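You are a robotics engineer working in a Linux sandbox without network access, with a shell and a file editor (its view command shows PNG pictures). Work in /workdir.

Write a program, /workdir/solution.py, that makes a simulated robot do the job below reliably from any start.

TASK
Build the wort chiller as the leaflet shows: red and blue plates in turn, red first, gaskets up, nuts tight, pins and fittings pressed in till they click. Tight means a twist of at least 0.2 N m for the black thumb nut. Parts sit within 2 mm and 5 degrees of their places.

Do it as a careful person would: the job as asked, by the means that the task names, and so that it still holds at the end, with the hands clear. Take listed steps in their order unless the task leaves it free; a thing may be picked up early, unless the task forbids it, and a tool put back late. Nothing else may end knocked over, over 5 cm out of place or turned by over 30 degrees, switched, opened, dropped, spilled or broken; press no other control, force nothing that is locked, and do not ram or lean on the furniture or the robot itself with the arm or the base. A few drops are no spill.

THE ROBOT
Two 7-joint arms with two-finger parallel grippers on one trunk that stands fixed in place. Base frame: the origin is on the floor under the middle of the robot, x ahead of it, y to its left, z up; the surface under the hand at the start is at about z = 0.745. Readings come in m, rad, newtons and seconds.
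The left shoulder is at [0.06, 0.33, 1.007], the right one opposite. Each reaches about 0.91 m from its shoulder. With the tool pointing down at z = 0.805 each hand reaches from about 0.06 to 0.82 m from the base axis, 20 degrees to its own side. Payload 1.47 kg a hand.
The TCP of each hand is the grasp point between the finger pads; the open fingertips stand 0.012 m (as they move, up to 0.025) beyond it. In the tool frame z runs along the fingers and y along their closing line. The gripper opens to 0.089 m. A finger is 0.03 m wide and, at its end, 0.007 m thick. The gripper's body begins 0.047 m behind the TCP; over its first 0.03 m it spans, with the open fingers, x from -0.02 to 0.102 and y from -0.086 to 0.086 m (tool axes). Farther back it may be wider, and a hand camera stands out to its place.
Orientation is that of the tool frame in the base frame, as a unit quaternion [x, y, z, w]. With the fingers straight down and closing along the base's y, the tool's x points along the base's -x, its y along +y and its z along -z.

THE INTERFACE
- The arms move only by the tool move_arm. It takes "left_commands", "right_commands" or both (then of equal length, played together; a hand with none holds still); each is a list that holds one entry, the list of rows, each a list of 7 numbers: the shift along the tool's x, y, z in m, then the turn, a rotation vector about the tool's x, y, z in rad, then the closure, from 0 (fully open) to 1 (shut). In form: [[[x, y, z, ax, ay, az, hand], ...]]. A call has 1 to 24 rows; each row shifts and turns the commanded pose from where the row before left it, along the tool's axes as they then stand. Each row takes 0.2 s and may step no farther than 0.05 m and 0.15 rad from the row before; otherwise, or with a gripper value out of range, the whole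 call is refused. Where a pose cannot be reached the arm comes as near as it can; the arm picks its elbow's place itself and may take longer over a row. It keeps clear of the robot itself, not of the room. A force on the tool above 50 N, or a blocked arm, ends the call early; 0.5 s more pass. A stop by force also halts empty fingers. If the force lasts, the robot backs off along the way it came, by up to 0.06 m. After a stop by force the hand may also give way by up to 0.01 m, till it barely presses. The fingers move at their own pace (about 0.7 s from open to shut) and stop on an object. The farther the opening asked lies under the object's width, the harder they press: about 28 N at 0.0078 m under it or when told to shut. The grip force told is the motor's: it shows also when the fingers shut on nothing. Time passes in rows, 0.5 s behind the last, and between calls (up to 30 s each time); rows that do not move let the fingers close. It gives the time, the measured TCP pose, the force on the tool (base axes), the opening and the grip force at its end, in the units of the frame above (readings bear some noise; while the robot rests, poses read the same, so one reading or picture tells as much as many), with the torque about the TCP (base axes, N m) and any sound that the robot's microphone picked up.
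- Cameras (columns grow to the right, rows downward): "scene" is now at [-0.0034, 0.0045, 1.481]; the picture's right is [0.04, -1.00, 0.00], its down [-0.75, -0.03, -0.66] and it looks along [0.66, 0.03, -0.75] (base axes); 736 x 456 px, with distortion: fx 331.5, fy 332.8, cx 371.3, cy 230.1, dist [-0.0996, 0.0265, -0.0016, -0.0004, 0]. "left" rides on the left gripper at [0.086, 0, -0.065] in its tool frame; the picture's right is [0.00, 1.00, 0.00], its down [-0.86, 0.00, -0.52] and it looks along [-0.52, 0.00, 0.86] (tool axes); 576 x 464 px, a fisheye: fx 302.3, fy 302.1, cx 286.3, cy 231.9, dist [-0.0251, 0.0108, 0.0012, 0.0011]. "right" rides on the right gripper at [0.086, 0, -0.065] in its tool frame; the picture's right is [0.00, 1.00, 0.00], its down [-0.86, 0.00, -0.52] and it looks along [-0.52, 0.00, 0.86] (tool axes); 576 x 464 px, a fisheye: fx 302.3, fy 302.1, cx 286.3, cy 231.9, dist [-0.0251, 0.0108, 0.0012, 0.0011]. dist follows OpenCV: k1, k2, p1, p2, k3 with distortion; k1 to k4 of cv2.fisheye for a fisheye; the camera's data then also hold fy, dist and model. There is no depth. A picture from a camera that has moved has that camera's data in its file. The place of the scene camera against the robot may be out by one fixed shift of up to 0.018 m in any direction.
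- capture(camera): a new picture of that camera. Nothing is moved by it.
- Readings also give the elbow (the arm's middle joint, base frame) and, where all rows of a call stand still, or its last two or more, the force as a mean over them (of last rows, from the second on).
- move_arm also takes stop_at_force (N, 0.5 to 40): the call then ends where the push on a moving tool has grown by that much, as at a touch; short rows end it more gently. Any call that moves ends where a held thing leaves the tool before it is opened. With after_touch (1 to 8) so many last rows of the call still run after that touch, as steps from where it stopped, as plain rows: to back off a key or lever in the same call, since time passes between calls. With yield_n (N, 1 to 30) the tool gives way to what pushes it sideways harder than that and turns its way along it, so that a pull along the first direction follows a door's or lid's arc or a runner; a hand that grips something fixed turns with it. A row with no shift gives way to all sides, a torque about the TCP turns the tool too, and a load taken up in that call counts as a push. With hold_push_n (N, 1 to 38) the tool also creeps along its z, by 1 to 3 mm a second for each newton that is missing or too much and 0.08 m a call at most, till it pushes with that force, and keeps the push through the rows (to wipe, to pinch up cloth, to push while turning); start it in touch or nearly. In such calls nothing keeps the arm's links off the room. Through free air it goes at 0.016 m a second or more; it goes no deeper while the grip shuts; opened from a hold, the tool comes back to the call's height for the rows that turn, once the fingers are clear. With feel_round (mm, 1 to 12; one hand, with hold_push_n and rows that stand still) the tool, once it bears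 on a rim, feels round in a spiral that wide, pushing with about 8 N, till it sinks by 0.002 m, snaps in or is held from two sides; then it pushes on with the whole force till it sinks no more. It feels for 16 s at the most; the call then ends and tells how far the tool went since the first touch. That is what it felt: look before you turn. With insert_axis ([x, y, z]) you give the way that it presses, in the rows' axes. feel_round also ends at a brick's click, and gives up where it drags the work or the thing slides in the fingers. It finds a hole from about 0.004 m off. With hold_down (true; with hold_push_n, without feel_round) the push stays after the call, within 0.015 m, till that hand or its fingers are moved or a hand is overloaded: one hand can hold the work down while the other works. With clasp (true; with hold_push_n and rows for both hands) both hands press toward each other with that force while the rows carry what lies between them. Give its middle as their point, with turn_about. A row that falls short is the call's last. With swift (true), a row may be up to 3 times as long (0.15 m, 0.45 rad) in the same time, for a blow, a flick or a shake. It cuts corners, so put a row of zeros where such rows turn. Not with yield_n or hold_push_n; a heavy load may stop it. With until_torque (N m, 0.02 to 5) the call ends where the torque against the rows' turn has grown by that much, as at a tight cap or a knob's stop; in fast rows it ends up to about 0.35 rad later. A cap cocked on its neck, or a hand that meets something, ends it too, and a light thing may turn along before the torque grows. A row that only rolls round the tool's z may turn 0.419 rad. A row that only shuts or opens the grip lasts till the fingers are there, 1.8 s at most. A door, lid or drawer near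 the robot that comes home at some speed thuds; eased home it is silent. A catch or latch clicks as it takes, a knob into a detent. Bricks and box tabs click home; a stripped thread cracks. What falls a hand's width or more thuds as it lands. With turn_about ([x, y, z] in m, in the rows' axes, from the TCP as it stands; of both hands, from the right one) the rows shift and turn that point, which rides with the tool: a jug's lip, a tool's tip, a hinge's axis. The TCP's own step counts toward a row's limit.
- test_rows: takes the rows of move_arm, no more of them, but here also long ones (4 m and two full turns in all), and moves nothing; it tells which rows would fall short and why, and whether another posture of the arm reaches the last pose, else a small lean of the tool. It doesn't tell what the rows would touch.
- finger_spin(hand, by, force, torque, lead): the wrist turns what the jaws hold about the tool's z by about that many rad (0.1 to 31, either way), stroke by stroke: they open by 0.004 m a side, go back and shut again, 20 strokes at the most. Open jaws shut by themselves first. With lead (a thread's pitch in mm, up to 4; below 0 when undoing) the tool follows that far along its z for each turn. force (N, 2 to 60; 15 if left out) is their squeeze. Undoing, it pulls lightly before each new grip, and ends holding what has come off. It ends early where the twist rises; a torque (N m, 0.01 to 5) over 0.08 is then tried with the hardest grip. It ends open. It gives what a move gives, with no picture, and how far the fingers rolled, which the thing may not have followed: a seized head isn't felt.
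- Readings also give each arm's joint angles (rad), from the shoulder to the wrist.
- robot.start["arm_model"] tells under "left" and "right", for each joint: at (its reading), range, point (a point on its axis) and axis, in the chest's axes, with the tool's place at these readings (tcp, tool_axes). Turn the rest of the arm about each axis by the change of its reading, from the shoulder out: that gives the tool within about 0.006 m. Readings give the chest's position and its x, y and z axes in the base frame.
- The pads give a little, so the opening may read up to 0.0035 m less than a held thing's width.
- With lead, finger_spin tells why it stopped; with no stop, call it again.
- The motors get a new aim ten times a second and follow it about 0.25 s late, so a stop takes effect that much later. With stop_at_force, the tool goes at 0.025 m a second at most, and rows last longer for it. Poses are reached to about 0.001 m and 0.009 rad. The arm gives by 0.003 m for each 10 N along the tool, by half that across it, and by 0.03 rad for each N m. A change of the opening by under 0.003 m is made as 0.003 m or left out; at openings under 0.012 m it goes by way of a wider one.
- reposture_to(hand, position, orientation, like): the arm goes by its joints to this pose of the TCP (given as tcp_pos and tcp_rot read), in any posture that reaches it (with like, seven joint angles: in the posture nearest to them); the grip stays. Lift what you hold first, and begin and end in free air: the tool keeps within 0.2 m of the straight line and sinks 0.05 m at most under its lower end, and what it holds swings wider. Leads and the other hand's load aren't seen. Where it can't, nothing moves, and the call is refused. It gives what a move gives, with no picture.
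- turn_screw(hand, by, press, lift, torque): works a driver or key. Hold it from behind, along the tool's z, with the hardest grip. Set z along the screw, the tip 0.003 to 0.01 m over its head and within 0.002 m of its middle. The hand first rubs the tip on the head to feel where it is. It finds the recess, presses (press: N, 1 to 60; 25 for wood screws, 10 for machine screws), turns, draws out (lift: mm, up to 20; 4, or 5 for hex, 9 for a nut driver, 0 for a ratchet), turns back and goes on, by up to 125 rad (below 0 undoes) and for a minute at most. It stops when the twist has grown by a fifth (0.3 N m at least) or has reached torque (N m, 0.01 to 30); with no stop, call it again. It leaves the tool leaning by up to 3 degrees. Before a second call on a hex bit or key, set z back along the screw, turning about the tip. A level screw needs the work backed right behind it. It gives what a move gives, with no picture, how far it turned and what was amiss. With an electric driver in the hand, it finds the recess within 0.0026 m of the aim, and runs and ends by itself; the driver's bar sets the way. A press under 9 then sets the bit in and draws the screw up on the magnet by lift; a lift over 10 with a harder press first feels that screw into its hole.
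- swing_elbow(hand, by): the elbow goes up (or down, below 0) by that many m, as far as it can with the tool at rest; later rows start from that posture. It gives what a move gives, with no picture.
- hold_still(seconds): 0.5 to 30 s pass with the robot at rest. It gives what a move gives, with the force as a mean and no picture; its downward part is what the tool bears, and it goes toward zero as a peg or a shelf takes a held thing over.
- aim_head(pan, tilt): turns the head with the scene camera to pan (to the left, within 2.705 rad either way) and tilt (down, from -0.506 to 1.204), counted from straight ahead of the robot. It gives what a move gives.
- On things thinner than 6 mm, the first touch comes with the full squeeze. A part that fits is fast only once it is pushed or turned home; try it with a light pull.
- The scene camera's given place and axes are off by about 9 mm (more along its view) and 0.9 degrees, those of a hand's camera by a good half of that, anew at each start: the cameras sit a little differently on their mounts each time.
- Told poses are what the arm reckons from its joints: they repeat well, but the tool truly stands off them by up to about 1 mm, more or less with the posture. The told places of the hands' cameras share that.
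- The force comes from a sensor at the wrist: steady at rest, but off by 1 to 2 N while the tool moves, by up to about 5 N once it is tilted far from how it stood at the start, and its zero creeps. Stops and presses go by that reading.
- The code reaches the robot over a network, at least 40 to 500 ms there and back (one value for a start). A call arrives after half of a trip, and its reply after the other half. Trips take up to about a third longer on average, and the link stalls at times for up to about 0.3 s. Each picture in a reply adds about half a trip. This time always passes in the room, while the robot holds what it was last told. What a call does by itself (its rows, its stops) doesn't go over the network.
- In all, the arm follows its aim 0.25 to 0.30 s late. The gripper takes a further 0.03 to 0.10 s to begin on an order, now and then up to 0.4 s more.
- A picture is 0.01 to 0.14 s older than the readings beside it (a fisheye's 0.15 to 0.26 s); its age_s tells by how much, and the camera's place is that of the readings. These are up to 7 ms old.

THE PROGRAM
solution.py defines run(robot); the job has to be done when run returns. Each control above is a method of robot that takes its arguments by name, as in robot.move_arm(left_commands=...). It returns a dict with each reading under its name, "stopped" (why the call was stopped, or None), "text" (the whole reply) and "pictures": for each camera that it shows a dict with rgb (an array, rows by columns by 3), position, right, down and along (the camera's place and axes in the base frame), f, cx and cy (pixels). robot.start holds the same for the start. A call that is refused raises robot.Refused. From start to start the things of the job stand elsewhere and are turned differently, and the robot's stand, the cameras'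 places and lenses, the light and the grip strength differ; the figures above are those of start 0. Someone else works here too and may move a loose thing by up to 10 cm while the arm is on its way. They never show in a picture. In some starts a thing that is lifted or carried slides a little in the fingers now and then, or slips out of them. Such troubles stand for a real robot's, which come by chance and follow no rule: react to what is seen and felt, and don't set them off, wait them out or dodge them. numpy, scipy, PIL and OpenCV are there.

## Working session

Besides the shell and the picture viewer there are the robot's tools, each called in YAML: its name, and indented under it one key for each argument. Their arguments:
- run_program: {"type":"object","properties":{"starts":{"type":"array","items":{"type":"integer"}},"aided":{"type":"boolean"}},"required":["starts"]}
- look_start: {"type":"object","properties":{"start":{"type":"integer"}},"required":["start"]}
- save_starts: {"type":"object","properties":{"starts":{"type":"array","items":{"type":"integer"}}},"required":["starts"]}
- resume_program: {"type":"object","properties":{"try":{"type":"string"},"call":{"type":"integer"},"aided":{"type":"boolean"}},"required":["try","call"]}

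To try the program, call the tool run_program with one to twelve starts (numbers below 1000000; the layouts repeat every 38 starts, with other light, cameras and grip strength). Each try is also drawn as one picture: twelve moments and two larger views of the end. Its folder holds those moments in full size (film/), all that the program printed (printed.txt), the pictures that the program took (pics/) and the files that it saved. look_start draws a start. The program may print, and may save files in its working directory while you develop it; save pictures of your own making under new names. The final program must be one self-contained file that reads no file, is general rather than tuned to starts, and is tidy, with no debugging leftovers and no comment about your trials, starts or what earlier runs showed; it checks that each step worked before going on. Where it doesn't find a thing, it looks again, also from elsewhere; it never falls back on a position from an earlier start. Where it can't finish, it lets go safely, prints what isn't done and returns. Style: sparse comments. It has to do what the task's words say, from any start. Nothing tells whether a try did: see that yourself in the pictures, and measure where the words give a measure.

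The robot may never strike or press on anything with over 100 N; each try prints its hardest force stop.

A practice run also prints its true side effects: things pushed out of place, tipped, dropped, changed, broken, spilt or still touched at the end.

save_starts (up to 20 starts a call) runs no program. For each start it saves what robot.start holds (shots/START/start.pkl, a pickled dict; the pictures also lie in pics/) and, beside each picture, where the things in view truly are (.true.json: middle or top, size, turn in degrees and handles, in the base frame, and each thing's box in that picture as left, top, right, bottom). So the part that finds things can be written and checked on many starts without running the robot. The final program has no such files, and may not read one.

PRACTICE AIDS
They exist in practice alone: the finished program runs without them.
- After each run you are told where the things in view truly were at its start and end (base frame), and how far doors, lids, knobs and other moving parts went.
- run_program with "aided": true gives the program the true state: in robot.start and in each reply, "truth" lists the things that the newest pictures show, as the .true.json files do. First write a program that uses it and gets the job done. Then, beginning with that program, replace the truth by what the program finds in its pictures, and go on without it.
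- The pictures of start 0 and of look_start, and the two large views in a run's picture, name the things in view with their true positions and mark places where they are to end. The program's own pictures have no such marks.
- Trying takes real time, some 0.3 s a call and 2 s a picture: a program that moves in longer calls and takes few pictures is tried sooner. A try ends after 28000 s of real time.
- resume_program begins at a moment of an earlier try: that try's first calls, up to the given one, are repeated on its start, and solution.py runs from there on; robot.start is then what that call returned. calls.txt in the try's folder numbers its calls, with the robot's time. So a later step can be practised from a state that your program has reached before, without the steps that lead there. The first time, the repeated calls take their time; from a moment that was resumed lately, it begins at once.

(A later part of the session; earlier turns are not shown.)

View /workdir/pics/m.png

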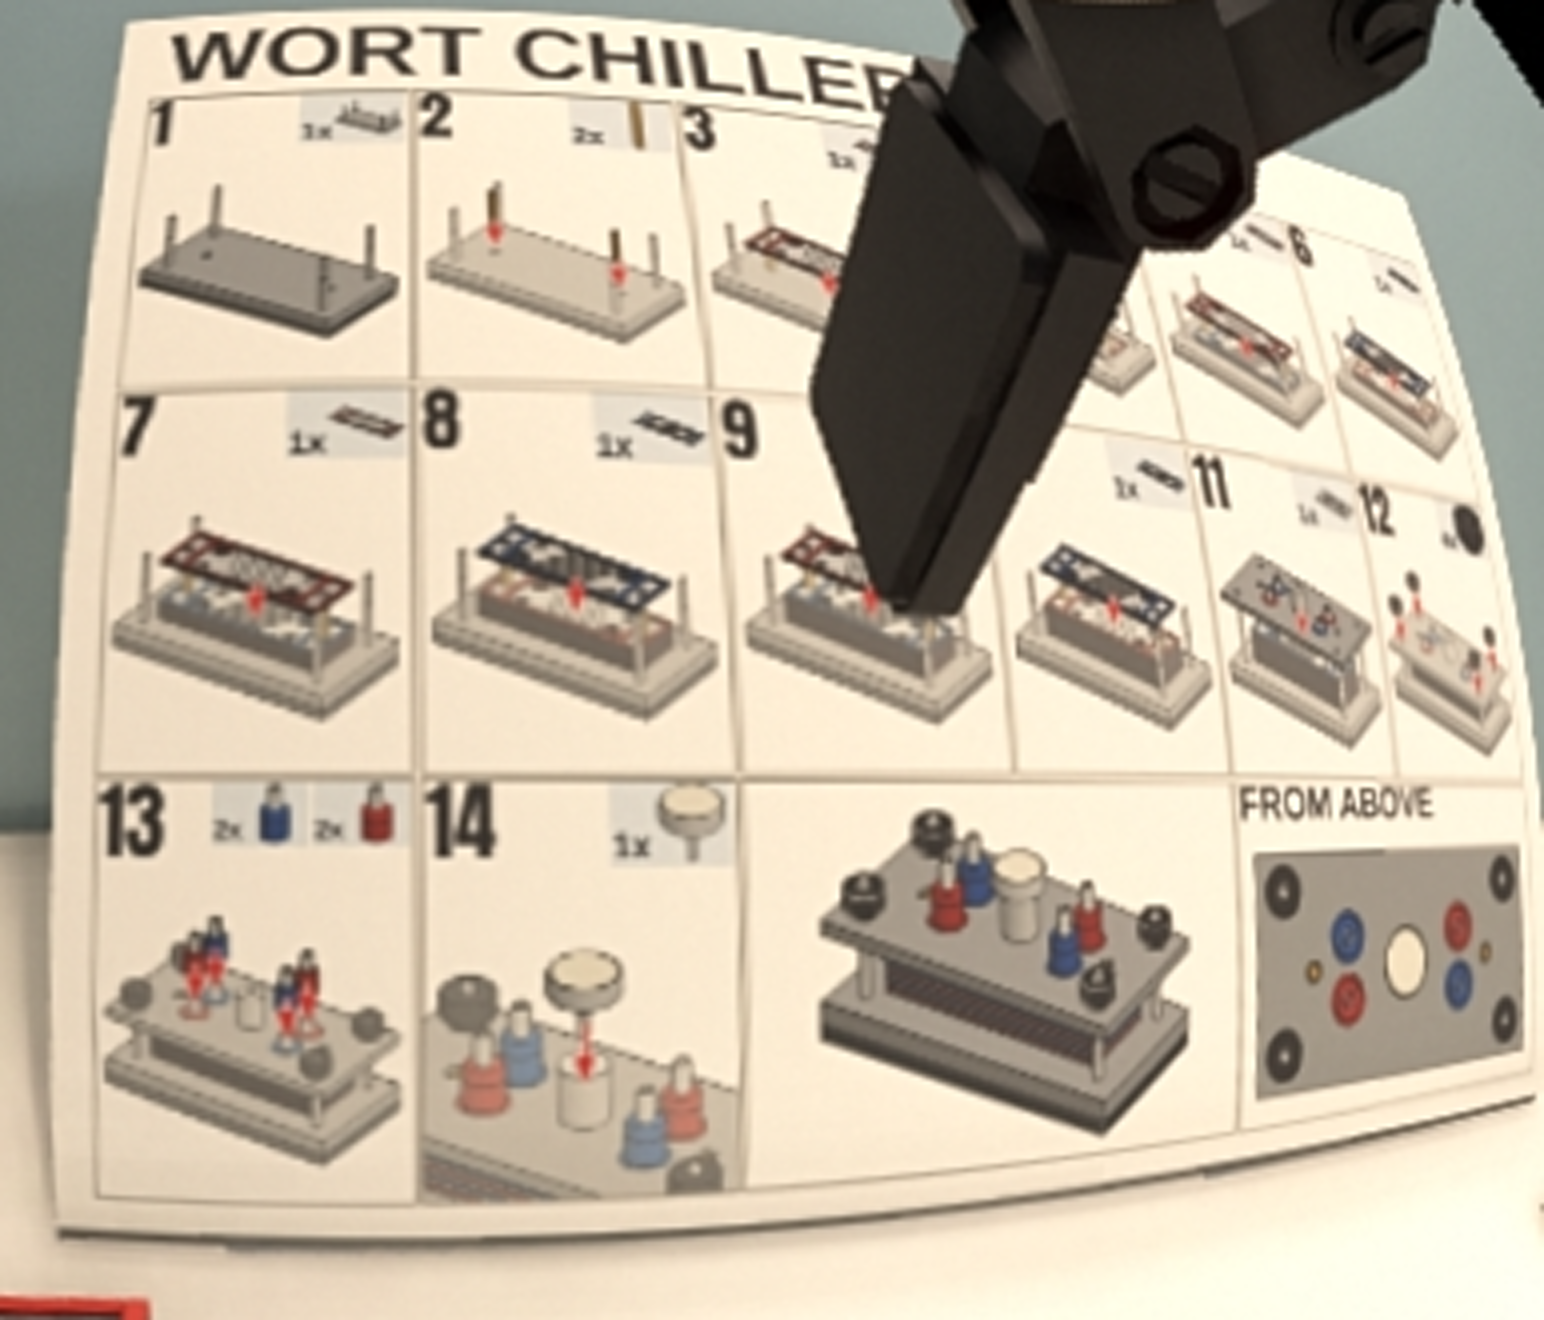

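View /workdir/pics/m2.png

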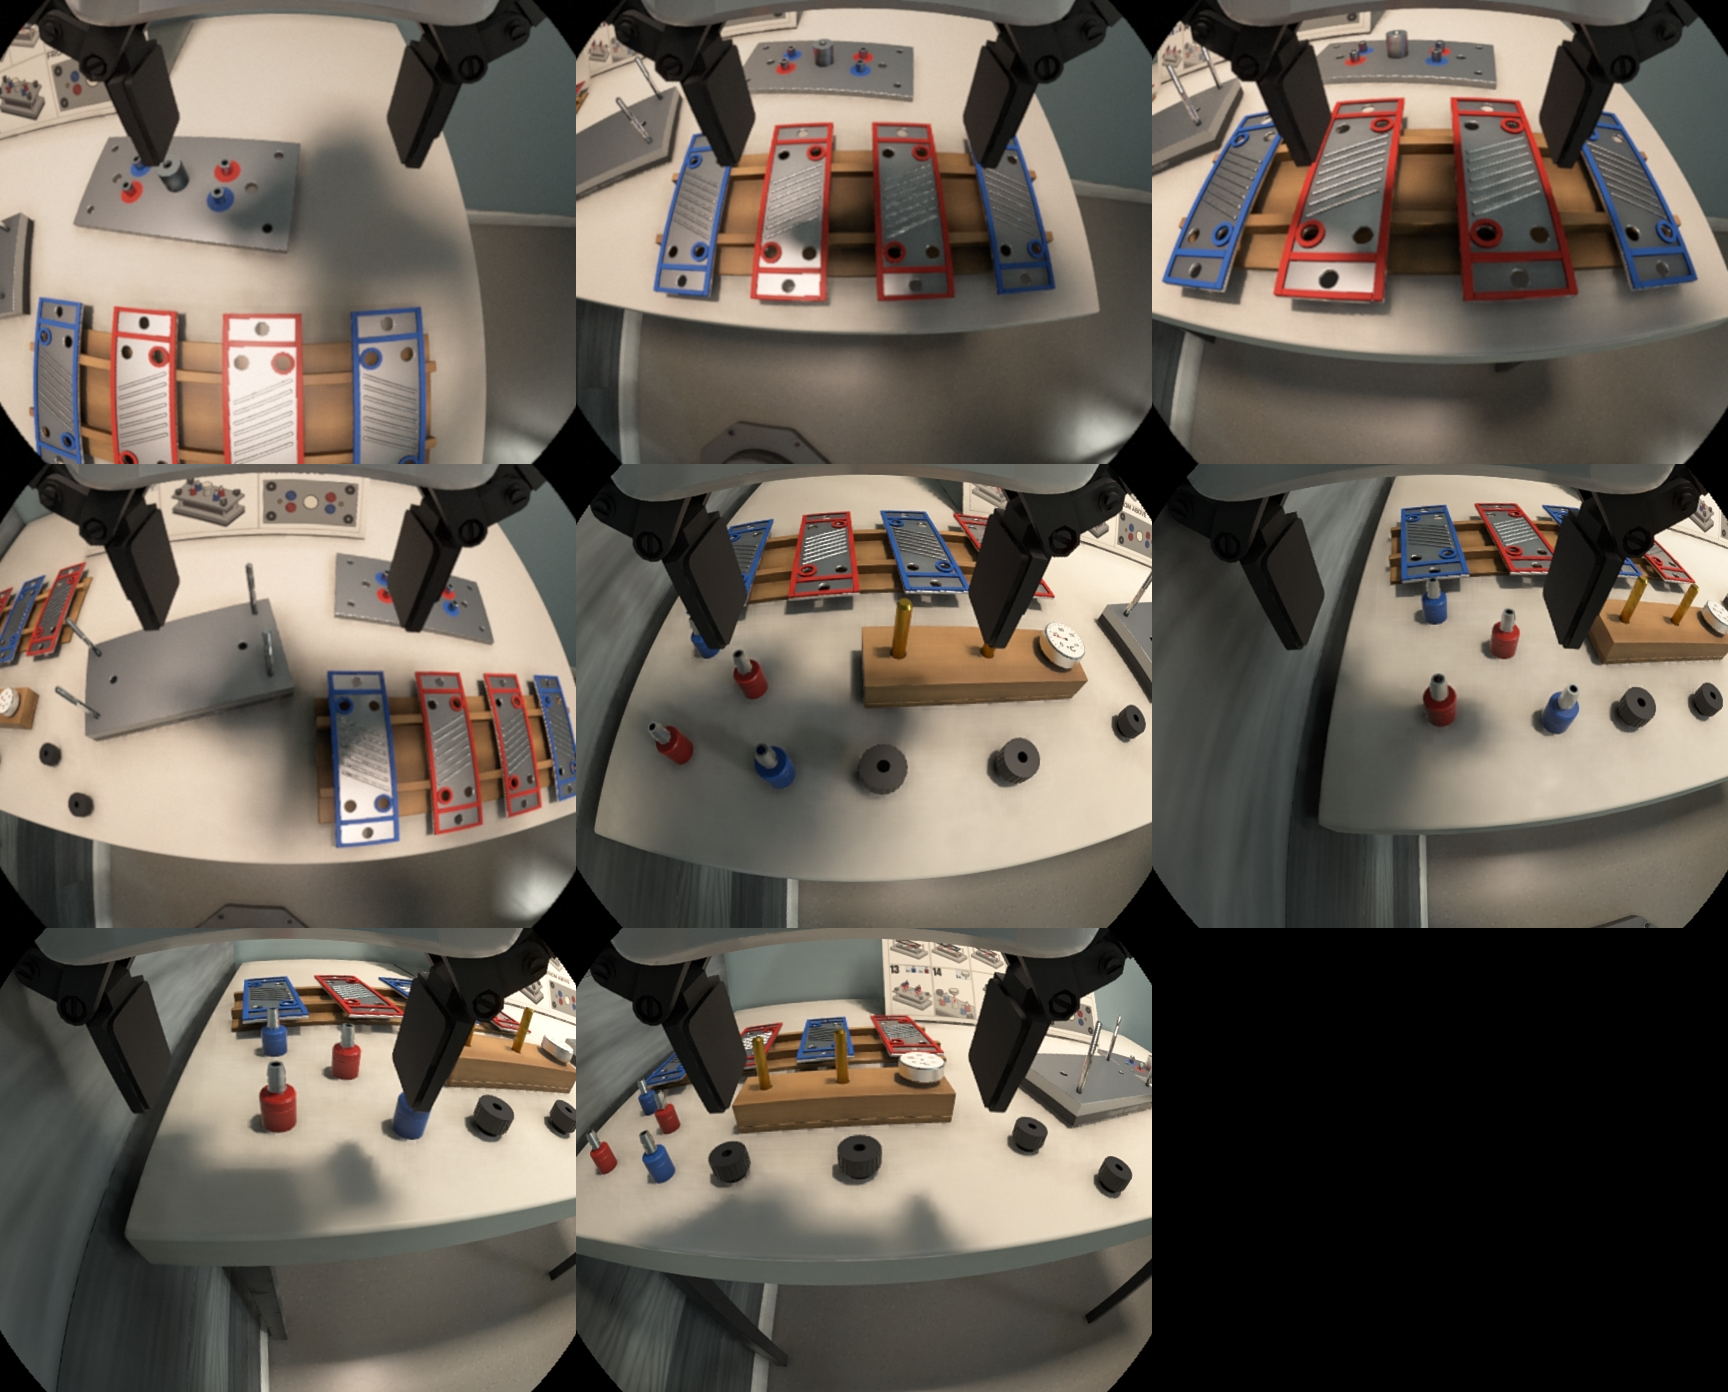

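```bash
cd /workdir/dev
cat > lib1.py <<'EOF'
import time, pickle
import numpy as np, cv2
from scipy.spatial.transform import Rotation as Rot
np.set_printoptions(precision=4, suppress=True, linewidth=160)
pi = np.pi
def wrap(a): return (a + pi) % (2*pi) - pi
def rotv(v): return cv2.Rodrigues(np.asarray(v, float))[0]
def logr(R): return Rot.from_matrix(R).as_rotvec()
def rz(a): return rotv([0, 0, a])
def tool(az, lean=0.):
    """camera side toward az; fingers lean toward the camera side"""
    return rz(az) @ rotv([0, -lean, 0]) @ np.diag([1., -1, -1])

class Kin:
    def __init__(s, m, chest):
        s.at = np.array(m['at']); s.lim = np.array(m['range'])
        s.pt = np.array(m['point']) + chest; s.ax = np.array(m['axis']); s.ax /= np.linalg.norm(s.ax, axis=1)[:, None]
        s.tcp = np.array(m['tcp']) + chest; s.R = np.array(m['tool_axes']).T
    def fk(s, q):
        R, t = np.eye(3), np.zeros(3); P, A = [], []
        for i in range(7):
            P.append(R @ s.pt[i] + t); A.append(R @ s.ax[i])
            Ri = rotv(s.ax[i]*(q[i] - s.at[i]))
            t = t + R @ (s.pt[i] - Ri @ s.pt[i]); R = R @ Ri
        return R @ s.tcp + t, R @ s.R, np.array(P), np.array(A)
    def ik(s, p, R, q, swing=0., n=60):
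        q = np.array(q, float)
        for _ in range(n):
            t, Q, P, A = s.fk(q)
            e = np.r_[p - t, 0.3*logr(R @ Q.T), 0.1*(swing - q[2])]
            J = np.vstack([np.cross(A, t - P).T, 0.3*A.T, 0.1*np.eye(7)[2]])
            d = np.linalg.solve(J.T @ J + 1e-4*np.eye(7), J.T @ e)
            q += d*min(1, 0.3/np.abs(d).max())
            if np.abs(d).max() < 1e-4: break
        return q, np.linalg.norm(e[:6])

class Arm:
    def __init__(s, robot, side):
        s.r, s.side = robot, side
        s.kin = Kin(robot.start['arm_model'][side], np.array(robot.start['chest position']))
        s.read(robot.start); s.g = 0.
    def read(s, r):
        s.last = r
        s.p = np.array(r[s.side + '_tcp_pos']); s.R = Rot.from_quat(r[s.side + '_tcp_rot']).as_matrix()
        s.q = np.array(r[s.side + '_joint angles']); s.gap = r[s.side + '_finger_gap']; s.f = np.array(r[s.side + '_contact_force'])
        return r
    def send(s, rows, **kw):
        return s.read(s.r.move_arm(**{s.side + '_commands': [[[float(v) for v in r] for r in rows]]}, **kw))
    def azl(s, R):
        az = np.arctan2(-R[0, 1], R[1, 1]) + pi
        return wrap(az)
    def go(s, p, R=None, g=None, step=0.045, **kw):
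        p = np.array(p, float); R = s.R if R is None else R; g = s.g if g is None else g
        rv = logr(s.R.T @ R)
        sign = 1 if s.side == 'right' else -1
        S = s.kin.pt[0]
        phi = np.arctan2(*(p - S)[1::-1])
        want = sign*wrap(phi - s.azl(R))
        # split in swing and roll
        z = s.R.T @ R[:, 2]; ax = np.cross([0, 0, 1], z); sw = ax/(np.linalg.norm(ax) + 1e-12)*np.arccos(np.clip(z[2], -1, 1))
        roll = logr(rotv(sw).T @ s.R.T @ R)[2]
        if abs(roll) > 0.5 or abs(want - s.q[6]) > 2.5:
            roll += 2*pi*np.round((sign*(want - s.q[6]) - roll)/(2*pi))
        n = int(max(1, np.ceil(np.linalg.norm(p - s.p)/step), np.ceil(np.hypot(roll, np.linalg.norm(sw))/0.14)))
        Rs = [s.R @ rotv(sw*i/n) @ rz(roll*i/n) for i in range(n + 1)]
        rows = [[*(Rs[i].T @ (p - s.p)/n), *logr(Rs[i].T @ Rs[i+1]), g] for i in range(n)]
        s.g = g
        for i in range(0, n, 24):
            r = s.send(rows[i:i+24], **kw)
            if r['stopped']: break
        e = p - s.p
        print(s.side, 'go', p, 'err mm', e*1000, 'mrad', logr(R @ s.R.T)*1000, 'q', s.q, r['stopped'], r['time_s'])
        if np.linalg.norm(e) > 0.004 and not kw: print(r['text'][:300], '...', r['text'][-300:])
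        return r
    def snap(s):
        c = dict(s.r.capture(camera=s.side)['pictures'][s.side])
        c.update(tcp=s.p.copy(), R=s.R.copy(), gap=s.gap, q=s.q.copy(), side=s.side)
        return c
EOF
python3 -c "
from lib1 import *
st=pickle.load(open('../shots/0/start.pkl','rb'))
for side,y in (('left',1),('right',-1)):
    k=Kin(st['arm_model'][side],np.array(st['chest position']))
    print(k.fk(k.at)[:2])
    for p,az,l in (([0.45,0.33*y,1.0],0,0),([0.6,0.33*y,0.78],0,0),([0.66,0,0.78],-y*1.57,0),([0.66,0,0.78],-y*1.57,0.3),([0.79,0.2*y,0.78],0,0.3)):
        q,e=k.ik(np.array(p),tool(az,l),[0,0.3,0,1.5,0,1.2,0])
        print(side,p,q,round(e,4),k.fk(q)[2][3])
    print([ (a, round(Arm.azl(None,tool(a,0.3)),3)) for a in (0,1,-2)])
    print(np.linalg.norm(k.pt[3]-k.pt[1]),np.linalg.norm(k.pt[3]-k.pt[4]))
"
```

```text
(array([0.3653, 0.3891, 1.0985]), array([[-1.    , -0.0016, -0.0006],
       [-0.0016,  1.    ,  0.    ],
       [ 0.0006,  0.    , -1.    ]]))
left [0.45, 0.33, 1.0] [ 0.0003 -0.2869  0.      2.2406  0.      1.1881  0.0002] 0.0 [0.0273 0.3301 1.3028]
left [0.6, 0.33, 0.78] [ 0.0003  0.4938  0.      1.9524 -0.      0.6956  0.0002] 0.0 [0.245 0.33  1.24 ]
left [0.66, 0, 0.78] [ 0.503   0.978   0.      1.1051  0.      1.0587 -1.0672] 0.0 [0.2985 0.1988 1.1271]
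left [0.66, 0, 0.78] [ 0.4334  0.874  -0.      1.3399  0.3706  0.8336 -1.3746] 0.0 [0.2944 0.2216 1.1547]
left [0.79, 0.2, 0.78] [ 0.1876  0.9779  0.      1.2045 -0.0892  0.6663  0.2495] 0.0 [0.3275 0.2793 1.1271]
[(0, np.float64(0.0)), (1, np.float64(1.0)), (-2, np.float64(-2.0))]
0.297696254595183 0.35106540701128613
(array([ 0.5639, -0.0443,  1.022 ]), array([[-1.    ,  0.    , -0.0012],
       [ 0.    ,  1.    ,  0.0004],
       [ 0.0012,  0.0004, -1.    ]]))
right [0.45, -0.33, 1.0] [ 0.0001 -0.2869  0.      2.2403 -0.      1.1882 -0.    ] 0.0 [ 0.0273 -0.3299  1.3028]
right [0.6, -0.33, 0.78] [ 0.      0.4938  0.      1.952   0.0001  0.6958 -0.0001] 0.0 [ 0.245  -0.3299  1.2401]
right [0.66, 0, 0.78] [ 0.5027  0.9773  0.      1.1061  0.0001  1.0582 -1.0673] 0.0 [ 0.2985 -0.1987  1.1273]
right [0.66, 0, 0.78] [ 0.4331  0.8735 -0.      1.3404  0.3708  0.8335 -1.3749] 0.0 [ 0.2944 -0.2215  1.1548]
right [0.79, -0.2, 0.78] [ 0.1874  0.9776  0.      1.2046 -0.089   0.6663  0.2493] 0.0 [ 0.3274 -0.2792  1.1272]
[(0, np.float64(0.0)), (1, np.float64(1.0)), (-2, np.float64(-2.0))]
0.29769645614283025 0.351218123108703
```

```bash
cd /workdir/dev && cat > exp2.py <<'EOF'

def run(robot):
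    L, R = Arm(robot, 'left'), Arm(robot, 'right')
    shots = []
    def home(a, y):
        p = np.array([0.45, y, 1.02]); Rm = tool(0, 0)
        q, _ = a.kin.ik(p, Rm, [0, 0.3, 0, 1.5, 0, 1.2, 0])
        r = a.read(robot.reposture_to(hand=a.side, position=p.tolist(), orientation=Rot.from_matrix(Rm).as_quat().tolist(), like=q.tolist()))
        print(q, r['text'])
    def at(a, name, p, az, lean, g=None):
        a.go(p, tool(np.radians(az), np.radians(lean)), g)
        c = a.snap(); c['name'] = name; shots.append(c)
    home(R, -0.33); home(L, 0.3)
    print(robot.test_rows(left_commands=[[[0.2, 0, 0.1, 0, 0, 0, 0], [0.2, 0, 0.1, 0, 0, 0, 0]]]))
    at(L, 'over', [0.62, 0.3, 0.95], 0, 31)
    at(L, 'over', [0.62, 0.3, 0.90], 0, 31)
    at(L, 'over', [0.64, 0.3, 0.88], 0, 0)
    at(L, 'over', [0.64, 0.3, 0.88], -60, 0)
    at(L, 'over', [0.64, 0.3, 0.88], -120, 0)
    at(L, 'over', [0.64, 0.3, 0.88], 60, 0)
    at(L, 'over', [0.64, 0.3, 0.88], 120, 0)
    at(L, 'plate', [0.73, 0.3, 0.87], 0, 31)
    at(L, 'plate', [0.73, 0.3, 0.80], 0, 31)
    at(L, 'plate', [0.74, 0.3, 0.80], -70, 25)
    at(L, 'plate', [0.72, 0.3, 0.86], -70, 0)
    at(L, 'pins', [0.60, 0.28, 0.835], -70, 10)
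    at(L, 'pins', [0.60, 0.25, 0.835], 0, 31)
    at(L, 'pins', [0.60, 0.25, 0.835], 0, -5)
    at(L, 'pins', [0.62, 0.22, 0.835], -90, 0)
    at(L, 'fit', [0.55, 0.41, 0.835], 0, 0)
    at(L, 'fit', [0.55, 0.41, 0.805], 0, -5)
    at(L, 'fit', [0.54, 0.41, 0.805], 0, 31)
    at(L, 'fit', [0.54, 0.3, 0.835], 0, 0)
    at(L, 'nut', [0.53, 0.12, 0.80], 0, 0)
    at(L, 'nut', [0.53, 0.10, 0.78], -60, 0)
    at(L, 'nut', [0.53, 0.10, 0.87], -60, 0)
    at(L, 'base', [0.65, 0.04, 0.86], -75, 31)
    at(L, 'base', [0.66, 0.06, 0.86], -75, 0)
    at(L, 'base', [0.63, 0.02, 0.86], 15, 20)
    at(L, 'base', [0.63, 0.05, 0.86], 100, 0)
    at(L, 'base', [0.63, 0.05, 0.86], -130, 0)
    L.go([0.55, 0.1, 0.87], tool(0, 0))
    for g in (0, 0.2, 0.4, 0.6, 0.75, 0.9, 1.0):
        L.send([[0]*6 + [g]]); L.send([[0]*6 + [g]]); L.g = g
        print(g, L.gap, L.last['time_s'])
        c = L.snap(); c['name'] = 'finger'; shots.append(c)
    L.go([0.45, 0.3, 1.0], tool(0, 0), 0)
    at(R, 'over', [0.62, -0.25, 0.95], 0, 31)
    for az in (-120, -60, 0, 60, 120):
        at(R, 'over', [0.64, -0.25, 0.87], az, 0)
    at(R, 'cover', [0.74, -0.25, 0.86], 0, 31)
    at(R, 'cover', [0.74, -0.25, 0.805], 0, 31)
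    at(R, 'cover', [0.76, -0.25, 0.805], 0, 12)
    at(R, 'cover', [0.74, -0.27, 0.805], 60, 20)
    at(R, 'cover', [0.74, -0.23, 0.805], -60, 20)
    at(R, 'cover', [0.72, -0.25, 0.84], -60, 0)
    at(R, 'plate', [0.6, -0.25, 0.80], 0, 0)
    at(R, 'plate', [0.6, -0.25, 0.80], 90, 0)
    at(R, 'plate', [0.6, -0.25, 0.88], 90, 0)
    at(R, 'base', [0.66, -0.03, 0.86], 105, 25)
    at(R, 'base', [0.65, -0.04, 0.86], 15, 20)
    R.go([0.45, -0.3, 1.0], tool(0, 0), 0)
    pickle.dump(shots, open('shots.pkl', 'wb'))
EOF
cat lib1.py exp2.py > ../solution.py
```

```text
(no output)
```

run_program:
  starts: [0]

```text
start 0: the program ran to its end; ended at 136 s after 116 calls; force stops 0; side effects: none; picture: runs/004_start0/film.png
truly, at the start (base frame, m): chiller base middle [0.676, 0.007, 0.789], turned -75.0 degrees; red chiller plate middle [0.774, 0.213, 0.762], turned 5.0 degrees; blue chiller plate middle [0.597, -0.16, 0.762], turned 1.0 degrees; red chiller plate middle [0.76, 0.383, 0.762], turned 5.0 degrees; blue chiller plate middle [0.767, 0.298, 0.762], turned 5.0 degrees; red chiller plate middle [0.6, -0.33, 0.762], turned 1.0 degrees; blue chiller plate middle [0.602, -0.415, 0.762], turned 1.0 degrees; red chiller plate middle [0.598, -0.245, 0.762], turned 1.0 degrees; blue chiller plate middle [0.754, 0.467, 0.762], turned 5.0 degrees; chiller cover plate middle [0.783, -0.25, 0.762], turned -96.0 degrees; brass guide pin middle [0.625, 0.329, 0.779], turned -88.0 degrees; brass guide pin middle [0.627, 0.274, 0.779], turned -88.0 degrees; black thumb nut middle [0.562, 0.339, 0.753], turned -92.0 degrees; black thumb nut middle [0.563, 0.263, 0.753], turned -113.0 degrees; black thumb nut middle [0.538, 0.097, 0.753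], turned -91.0 degrees; black thumb nut middle [0.582, 0.149, 0.753], turned -84.0 degrees
truly, at the end (base frame, m): chiller base middle [0.676, 0.007, 0.789], turned -75.0 degrees; red chiller plate middle [0.774, 0.213, 0.762], turned 5.0 degrees; blue chiller plate middle [0.597, -0.16, 0.762], turned 1.0 degrees; red chiller plate middle [0.76, 0.383, 0.762], turned 5.0 degrees; blue chiller plate middle [0.767, 0.298, 0.762], turned 5.0 degrees; red chiller plate middle [0.6, -0.33, 0.762], turned 1.0 degrees; blue chiller plate middle [0.602, -0.415, 0.762], turned 1.0 degrees; red chiller plate middle [0.598, -0.245, 0.762], turned 1.0 degrees; blue chiller plate middle [0.754, 0.467, 0.762], turned 5.0 degrees; chiller cover plate middle [0.783, -0.25, 0.762], turned -96.0 degrees; brass guide pin middle [0.625, 0.329, 0.779], turned -88.0 degrees; brass guide pin middle [0.627, 0.274, 0.779], turned -88.0 degrees; black thumb nut middle [0.562, 0.339, 0.753], turned -92.0 degrees; black thumb nut middle [0.563, 0.263, 0.753], turned -113.0 degrees; black thumb nut middle [0.538, 0.097, 0.753], turned -91.0 degrees; black thumb nut middle [0.582, 0.149, 0.753], turned -84.0 degrees
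 94.3
right go [ 0.64 -0.25  0.87] err mm [-0.5  0.1 -0.2] mrad [0.     0.     1.7075] q [ 0.204  0.482 -0.082  1.679  0.047  0.983  2.203] None 98.2
right go [ 0.64 -0.25  0.87] err mm [ 0.6 -0.5  0.2] mrad [ 0.9998  1.7317 -7.1692] q [ 0.07   0.478  0.082  1.684 -0.049  0.981  1.21 ] None 100.6
right go [ 0.64 -0.25  0.87] err mm [-0.4  0.8 -0.5] mrad [-2.  4.  4.] q [-0.07   0.49   0.244  1.679 -0.136  0.986  0.227] None 102.9
right go [ 0.64 -0.25  0.87] err mm [ 0.5 -0.2  1.3] mrad [ 0.      0.     -0.0254] q [-0.239  0.524  0.454  1.679 -0.264  1.002 -0.742] None 105.2
right go [ 0.64 -0.25  0.87] err mm [-0.1  0.2 -0.6] mrad [-2.7325 -0.7322 -4.4394] q [-0.379  0.569  0.63   1.665 -0.374  1.033 -1.728] None 107.6
right go [ 0.74 -0.25  0.86] err mm [-0.5  0.4  0.1] mrad [-1.6027 -6.97    5.7791] q [ 0.079  0.567  0.033  1.799 -0.291  0.255  0.37 ] None 111.5
right go [ 0.74  -0.25   0.805] err mm [-0.3 -0.2  0. ] mrad [ 7.3842  5.6585 -4.1778] q [ 0.127  0.675 -0.033  1.806 -0.326  0.124  0.415] None 112.8
right go [ 0.76  -0.25   0.805] err mm [ 0.7 -0.2  1.1] mrad [-7.743   0.8375 -2.8238] q [-0.014  0.852  0.185  1.337 -0.22   0.763  0.236] None 114.1
right go [ 0.74  -0.27   0.805] err mm [-0.6  0.3 -1. ] mrad [2.2783 2.263  4.1637] q [-0.421  0.888  0.595  1.44  -0.211  0.745 -0.956] None 116.5
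right go [ 0.74  -0.23   0.805] err mm [ 0.2  1.  -0.4] mrad [ 2.0195 -3.9646  4.4725] q [ 0.384  0.878 -0.223  1.285 -0.211  0.909  1.422] None 120.4
right go [ 0.72 -0.25  0.84] err mm [-0.2 -1.6  1.2] mrad [ 2.7311  0.7318 -2.7057] q [ 0.154  0.81  -0.045  1.229  0.037  1.103  1.15 ] None 121.7
right go [ 0.6  -0.25  0.8 ] err mm [-0.2  0.7 -1.4] mrad [-4.  0. -2.] q [-0.031  0.475  0.192  1.92  -0.122  0.757  0.225] None 124.1
right go [ 0.6  -0.25  0.8 ] err mm [ 0.1 -0.3  0.2] mrad [ 0.      2.8289 -2.8289] q [-0.279  0.52   0.464  1.915 -0.325  0.778 -1.208] None 127.2
right go [ 0.6  -0.25  0.88] err mm [0.1 0.5 0.2] mrad [ 1.4144 -1.4144 -0.    ] q [-0.314  0.386  0.515  1.854 -0.229  0.962 -1.269] None 128.3
right go [ 0.66 -0.03  0.86] err mm [-1.4  0.2 -0.1] mrad [ 2.453  -0.4265  3.1617] q [-0.089  0.895  0.667  1.274 -0.084  1.051 -1.433] None 130.2
right go [ 0.65 -0.04  0.86] err mm [-0.2  1.2 -0.4] mrad [-2.7695 -0.5537  0.4958] q [ 0.405  0.531  0.068  1.754 -0.197  0.522  0.351] None 133.4
right go [ 0.45 -0.3   1.  ] err mm [ 0.9 -0.9 -0.5] mrad [-7.9999  4.     -2.    ] q [ 0.122 -0.29  -0.042  2.241 -0.007  1.185  0.082] None 135.7
```

```bash
cd /workdir; d=$(ls -d runs/* | tail -1); echo $d; cut -c1-260 $d/printed.txt | grep -v -E "moment|grasp|chest|head pan|gap|contact"
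```

```text
runs/004_start0
[ 0.0001 -0.296   0.      2.191  -0.      1.2466 -0.    ] time_s: 3.6
left_tcp_pos: [0.3652, 0.3891, 1.0986]
left_tcp_rot: [-0.001, 1.0, 0.0, 0.0]
left_joint angles: [-1.045, -0.709, 0.557, 2.155, 0.351, 1.613, 2.555]
left_elbow: [0.005, 0.181, 1.259]
right_tcp_pos: [0.4498, -0.3307, 1.0204]
right_tcp_rot: [1.0, 0.0, 0.001, -0.002]
right_joint angles: [-0.03, -0.3, 0.023, 2.194, 0.012, 1.244, -0.012]
right_elbow: [0.024, -0.3282, 1.3018]
[ 0.0771 -0.292   0.      2.1877  0.      1.2461  0.077 ] time_s: 7.2
left_tcp_pos: [0.4497, 0.2999, 1.0201]
left_tcp_rot: [1.0, -0.001, -0.001, 0.0]
left_joint angles: [0.065, -0.293, 0.01, 2.187, 0.003, 1.248, 0.072]
left_elbow: [0.0258, 0.332, 1.3031]
right_tcp_pos: [0.4501, -0.3305, 1.0205]
right_tcp_rot: [1.0, 0.002, 0.001, -0.002]
right_joint angles: [-0.03, -0.298, 0.023, 2.192, 0.01, 1.246, -0.014]
right_elbow: [0.024, -0.3282, 1.3018]
{'stopped': None, 'text': 'left hand would fall short: row 2 (row 2: the arm is stretched; short by 0.081 m and 0.0 rad; no clear posture reaches the last pose from here; it does with the tool turned by [0.0, -0.524, 0.0] rad about the base axes)', 'left hand 
left go [0.62 0.3  0.95] err mm [-0.5  0.  -0.5] mrad [-4.3877 -0.6567  0.8581] q [ 0.044  0.04   0.01   2.271 -0.106  0.291  0.143] None 8.9
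left go [0.62 0.3  0.9 ] err mm [-0.4  0.1  0.3] mrad [3.8561 1.8055 1.0694] q [ 0.044  0.141  0.002  2.32  -0.134  0.14   0.171] None 10.1
left go [0.64 0.3  0.88] err mm [ 0.1 -0.3  0.5] mrad [ 0.  0. -2.] q [ 0.012  0.45   0.045  1.696 -0.024  0.995  0.068] None 11.8
left go [0.64 0.3  0.88] err mm [ 0.4 -0.8 -0.5] mrad [1.999  3.4624 1.7566] q [-0.131  0.456  0.213  1.698 -0.11   0.997 -0.929] None 14.1
left go [0.64 0.3  0.88] err mm [0.2 1.1 0. ] mrad [ 2.7307 -0.7317 -1.7566] q [-0.269  0.48   0.384  1.689 -0.204  1.011 -1.908] None 16.4
left go [0.64 0.3  0.88] err mm [ 0.1  0.8 -0.3] mrad [-2.4638 -3.7316 -4.489 ] q [ 0.164  0.457 -0.133  1.688  0.066  1.005  1.063] None 21.8
left go [0.64 0.3  0.88] err mm [ 0.  -0.2  0.3] mrad [-4.4642  0.268   0.0254] q [ 0.307  0.469 -0.304  1.691  0.155  1.005  2.046] None 24.1
left go [0.73 0.3  0.87] err mm [-0.8  0.5 -0.4] mrad [-1.0686 -0.6567  3.8534] q [-0.009  0.504  0.051  1.876 -0.169  0.223  0.18 ] None 28.0
left go [0.73 0.3  0.8 ] err mm [-0.2  0.4 -0.5] mrad [ 1.9267 -0.6567  0.5343] q [ 0.028  0.648  0.002  1.88  -0.188  0.073  0.211] None 29.2
left go [0.74 0.3  0.8 ] err mm [ 3.6  7.5 -3.2] mrad [ -36.2151    5.1523 -436.6929] q [-0.435  0.794  0.524  1.628 -0.136  0.506 -0.784] stopped in row 8 (left hand): the arm was blocked; the commanded pose is now the measured one 32.1
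time_s: 32.1
left_tcp_pos: [0.7364, 0.2925, 0.8032]
left_tcp_rot: [0.904, -0.377, 0.192, 0.067]
left_joint angles: [-0.435, 0.794, 0.524, 1.628, -0.136, 0.506, -0.784]
left_elbow: [0.2 ... .538]
the left forearm leant on something, up to 26 N
stops so far: 1
stopped in row 8 (left hand): the arm was blocked; the commanded pose is now the measured one
left go [0.72 0.3  0.86] err mm [ 1.2 -0.5 -0.4] mrad [-2.1287  3.9312 -1.9164] q [-0.241  0.806  0.445  1.246 -0.347  1.159 -0.998] None 33.8
left go [0.6   0.28  0.835] err mm [-0.6  0.   0.1] mrad [ 2.4005 -0.1987 -0.5194] q [-0.525  0.436  0.609  1.993 -0.124  0.721 -1.101] None 35.3
left go [0.6   0.25  0.835] err mm [-0.1 -0.3 -0.6] mrad [ 2.2504 -0.6567  6.8487] q [ 0.332  0.272 -0.251  2.365 -0.534 -0.03   0.642] None 38.0
left go [0.6   0.25  0.835] err mm [-0.6  1.5  0. ] mrad [ 0.0872 -0.7647  1.9982] q [-0.052  0.475  0.227  1.794 -0.11   0.972  0.218] None 39.8
left go [0.62  0.22  0.835] err mm [ 0.5 -0.9  0.2] mrad [-5.6577 -0.      0.    ] q [-0.222  0.532  0.482  1.78  -0.312  0.904 -1.171] None 42.9
left go [0.55  0.41  0.835] err mm [0.8 0.4 1.1] mrad [ 4.      0.     -7.9999] q [-0.326  0.271  0.169  2.115 -0.059  0.761 -0.113] None 46.2
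left go [0.55  0.41  0.805] err mm [ 0.4  0.3 -0.3] mrad [-1.8238  1.2335  4.0837] q [-0.304  0.375  0.155  2.04  -0.098  0.819 -0.091] None 47.1
left go [0.54  0.41  0.805] err mm [ 0.2 -0.5 -0.3] mrad [-0.8581 -0.6567 -4.3877] q [-0.768  0.271  0.623  2.595  0.26  -0.218 -0.471] None 49.0
left go [0.54  0.3   0.835] err mm [ 0.   0.2 -0.2] mrad [-2.  0.  6.] q [-0.059  0.223  0.124  2.175 -0.042  0.745  0.089] None 50.7
left go [0.53 0.12 0.8 ] err mm [-0.5  0.6  0.4] mrad [ 6.  0. -4.] q [ 0.216  0.394  0.211  2.056 -0.115  0.7    0.504] None 52.7
left go [0.53 0.1  0.78] err mm [-0.3 -0.7 -1.1] mrad [-1.7319  0.9999  4.489 ] q [ 0.091  0.482  0.38   2.018 -0.278  0.693 -0.403] None 55.0
left go [0.53 0.1  0.87] err mm [ 0.4 -0.7  1.2] mrad [-1.7321  1.      0.0254] q [ 0.051  0.314  0.436  1.97  -0.171  0.895 -0.471] None 56.1
left go [0.65 0.04 0.86] err mm [-0.7  0.  -0.5] mrad [ 2.4504 -4.6813 -0.2249] q [-0.195  0.675  0.661  1.728  0.119  0.555 -1.108] None 58.0
left go [0.66 0.06 0.86] err mm [0.7 0.6 0.4] mrad [-4.0215 -1.9558 -1.9954] q [ 0.213  0.784  0.326  1.253 -0.255  1.147 -0.752] None 59.7
left go [0.63 0.02 0.86] err mm [-0.3 -0.8 -0.8] mrad [ 6.9114  6.6794 -1.552 ] q [ 0.637  0.553 -0.096  1.684 -0.323  0.682  1.054] None 62.8
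left go [0.63 0.05 0.86] err mm [ 0.3 -0.1 -0.1] mrad [-1.5331  1.2864  1.6692] q [ 0.621  0.675 -0.225  1.414  0.157  1.07   2.114] None 65.9
left go [0.63 0.05 0.86] err mm [0.1 0.7 0.1] mrad [-8.0966 -1.5685 -0.9522] q [ 0.11   0.728  0.494  1.395 -0.367  1.115 -1.607] None 73.0
left go [0.55 0.1  0.87] err mm [-0.5 -0.5 -0.1] mrad [ 4. -6.  4.] q [ 0.302  0.346  0.148  1.887 -0.056  0.916  0.471] None 77.2
0 0.0889 78.8
0.2 0.0708 80.8
0.4 0.0528 82.7
0.6 0.0361 84.7
0.75 0.022 86.6
0.9 0.0079 88.6
1.0 0.0 90.5
left go [0.45 0.3  1.  ] err mm [ 1.1 -0.7  0.2] mrad [2. 2. 4.] q [ 0.094 -0.288 -0.017  2.243 -0.005  1.185  0.075] None 92.5
right go [ 0.62 -0.25  0.95] err mm [ 0.5 -2.5  0. ] mrad [ 2.461  -0.6567 -1.3924] q [ 0.01   0.058  0.138  2.244 -0.276  0.314  0.384] None 94.3
right go [ 0.64 -0.25  0.87] err mm [-0.5  0.1 -0.2] mrad [0.     0.     1.7075] q [ 0.204  0.482 -0.082  1.679  0.047  0.983  2.203] None 98.2
right go [ 0.64 -0.25  0.87] err mm [ 0.6 -0.5  0.2] mrad [ 0.9998  1.7317 -7.1692] q [ 0.07   0.478  0.082  1.684 -0.049  0.981  1.21 ] None 100.6
right go [ 0.64 -0.25  0.87] err mm [-0.4  0.8 -0.5] mrad [-2.  4.  4.] q [-0.07   0.49   0.244  1.679 -0.136  0.986  0.227] None 102.9
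right go [ 0.64 -0.25  0.87] err mm [ 0.5 -0.2  1.3] mrad [ 0.      0.     -0.0254] q [-0.239  0.524  0.454  1.679 -0.264  1.002 -0.742] None 105.2
right go [ 0.64 -0.25  0.87] err mm [-0.1  0.2 -0.6] mrad [-2.7325 -0.7322 -4.4394] q [-0.379  0.569  0.63   1.665 -0.374  1.033 -1.728] None 107.6
right go [ 0.74 -0.25  0.86] err mm [-0.5  0.4  0.1] mrad [-1.6027 -6.97    5.7791] q [ 0.079  0.567  0.033  1.799 -0.291  0.255  0.37 ] None 111.5
right go [ 0.74  -0.25   0.805] err mm [-0.3 -0.2  0. ] mrad [ 7.3842  5.6585 -4.1778] q [ 0.127  0.675 -0.033  1.806 -0.326  0.124  0.415] None 112.8
right go [ 0.76  -0.25   0.805] err mm [ 0.7 -0.2  1.1] mrad [-7.743   0.8375 -2.8238] q [-0.014  0.852  0.185  1.337 -0.22   0.763  0.236] None 114.1
right go [ 0.74  -0.27   0.805] err mm [-0.6  0.3 -1. ] mrad [2.2783 2.263  4.1637] q [-0.421  0.888  0.595  1.44  -0.211  0.745 -0.956] None 116.5
right go [ 0.74  -0.23   0.805] err mm [ 0.2  1.  -0.4] mrad [ 2.0195 -3.9646  4.4725] q [ 0.384  0.878 -0.223  1.285 -0.211  0.909  1.422] None 120.4
right go [ 0.72 -0.25  0.84] err mm [-0.2 -1.6  1.2] mrad [ 2.7311  0.7318 -2.7057] q [ 0.154  0.81  -0.045  1.229  0.037  1.103  1.15 ] None 121.7
right go [ 0.6  -0.25  0.8 ] err mm [-0.2  0.7 -1.4] mrad [-4.  0. -2.] q [-0.031  0.475  0.192  1.92  -0.122  0.757  0.225] None 124.1
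right go [ 0.6  -0.25  0.8 ] err mm [ 0.1 -0.3  0.2] mrad [ 0.      2.8289 -2.8289] q [-0.279  0.52   0.464  1.915 -0.325  0.778 -1.208] None 127.2
right go [ 0.6  -0.25  0.88] err mm [0.1 0.5 0.2] mrad [ 1.4144 -1.4144 -0.    ] q [-0.314  0.386  0.515  1.854 -0.229  0.962 -1.269] None 128.3
right go [ 0.66 -0.03  0.86] err mm [-1.4  0.2 -0.1] mrad [ 2.453  -0.4265  3.1617] q [-0.089  0.895  0.667  1.274 -0.084  1.051 -1.433] None 130.2
right go [ 0.65 -0.04  0.86] err mm [-0.2  1.2 -0.4] mrad [-2.7695 -0.5537  0.4958] q [ 0.405  0.531  0.068  1.754 -0.197  0.522  0.351] None 133.4
right go [ 0.45 -0.3   1.  ] err mm [ 0.9 -0.9 -0.5] mrad [-7.9999  4.     -2.    ] q [ 0.122 -0.29  -0.042  2.241 -0.007  1.185  0.082] None 135.7
```

```bash
cd /workdir/dev; cat > mont.py <<'EOF'
import cv2, numpy as np
def mont(ims, cols, path='/workdir/pics/m.png', labels=None, scale=1):
    out=[]
    h=max(i.shape[0] for i in ims); w=max(i.shape[1] for i in ims)
    for k,im in enumerate(ims):
        if im.ndim==2: im=np.dstack([im]*3)
        c=np.zeros((h,w,3),np.uint8); c[:im.shape[0],:im.shape[1]]=np.clip(im,0,255)
        if scale!=1: c=cv2.resize(c,None,fx=scale,fy=scale,interpolation=cv2.INTER_CUBIC if scale>1 else cv2.INTER_AREA)
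        if labels is not None: cv2.putText(c,str(labels[k]),(4,16),0,0.55,(255,255,0),2)
        out.append(c)
    while len(out)%cols: out.append(out[0]*0)
    cv2.imwrite(path,np.vstack([np.hstack(out[i:i+cols]) for i in range(0,len(out),cols)])[...,::-1])
EOF
python3 -c "
from lib1 import *
from mont import *
S=pickle.load(open('../runs/004_start0/shots.pkl','rb'))
print([(i,s['name']) for i,s in enumerate(S)])
k=[0,8,11,13,16,20,22,23,31,41,42,44]
mont([S[i]['rgb'] for i in k],3,labels=k)
"
```

```text
[(0, 'over'), (1, 'over'), (2, 'over'), (3, 'over'), (4, 'over'), (5, 'over'), (6, 'over'), (7, 'plate'), (8, 'plate'), (9, 'plate'), (10, 'plate'), (11, 'pins'), (12, 'pins'), (13, 'pins'), (14, 'pins'), (15, 'fit'), (16, 'fit'), (17, 'fit'), (18, 'fit'), (19, 'nut'), (20, 'nut'), (21, 'nut'), (22, 'base'), (23, 'base'), (24, 'base'), (25, 'base'), (26, 'base'), (27, 'finger'), (28, 'finger'), (29, 'finger'), (30, 'finger'), (31, 'finger'), (32, 'finger'), (33, 'finger'), (34, 'over'), (35, 'over'), (36, 'over'), (37, 'over'), (38, 'over'), (39, 'over'), (40, 'cover'), (41, 'cover'), (42, 'cover'), (43, 'cover'), (44, 'cover'), (45, 'cover'), (46, 'plate'), (47, 'plate'), (48, 'plate'), (49, 'base'), (50, 'base')]
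```

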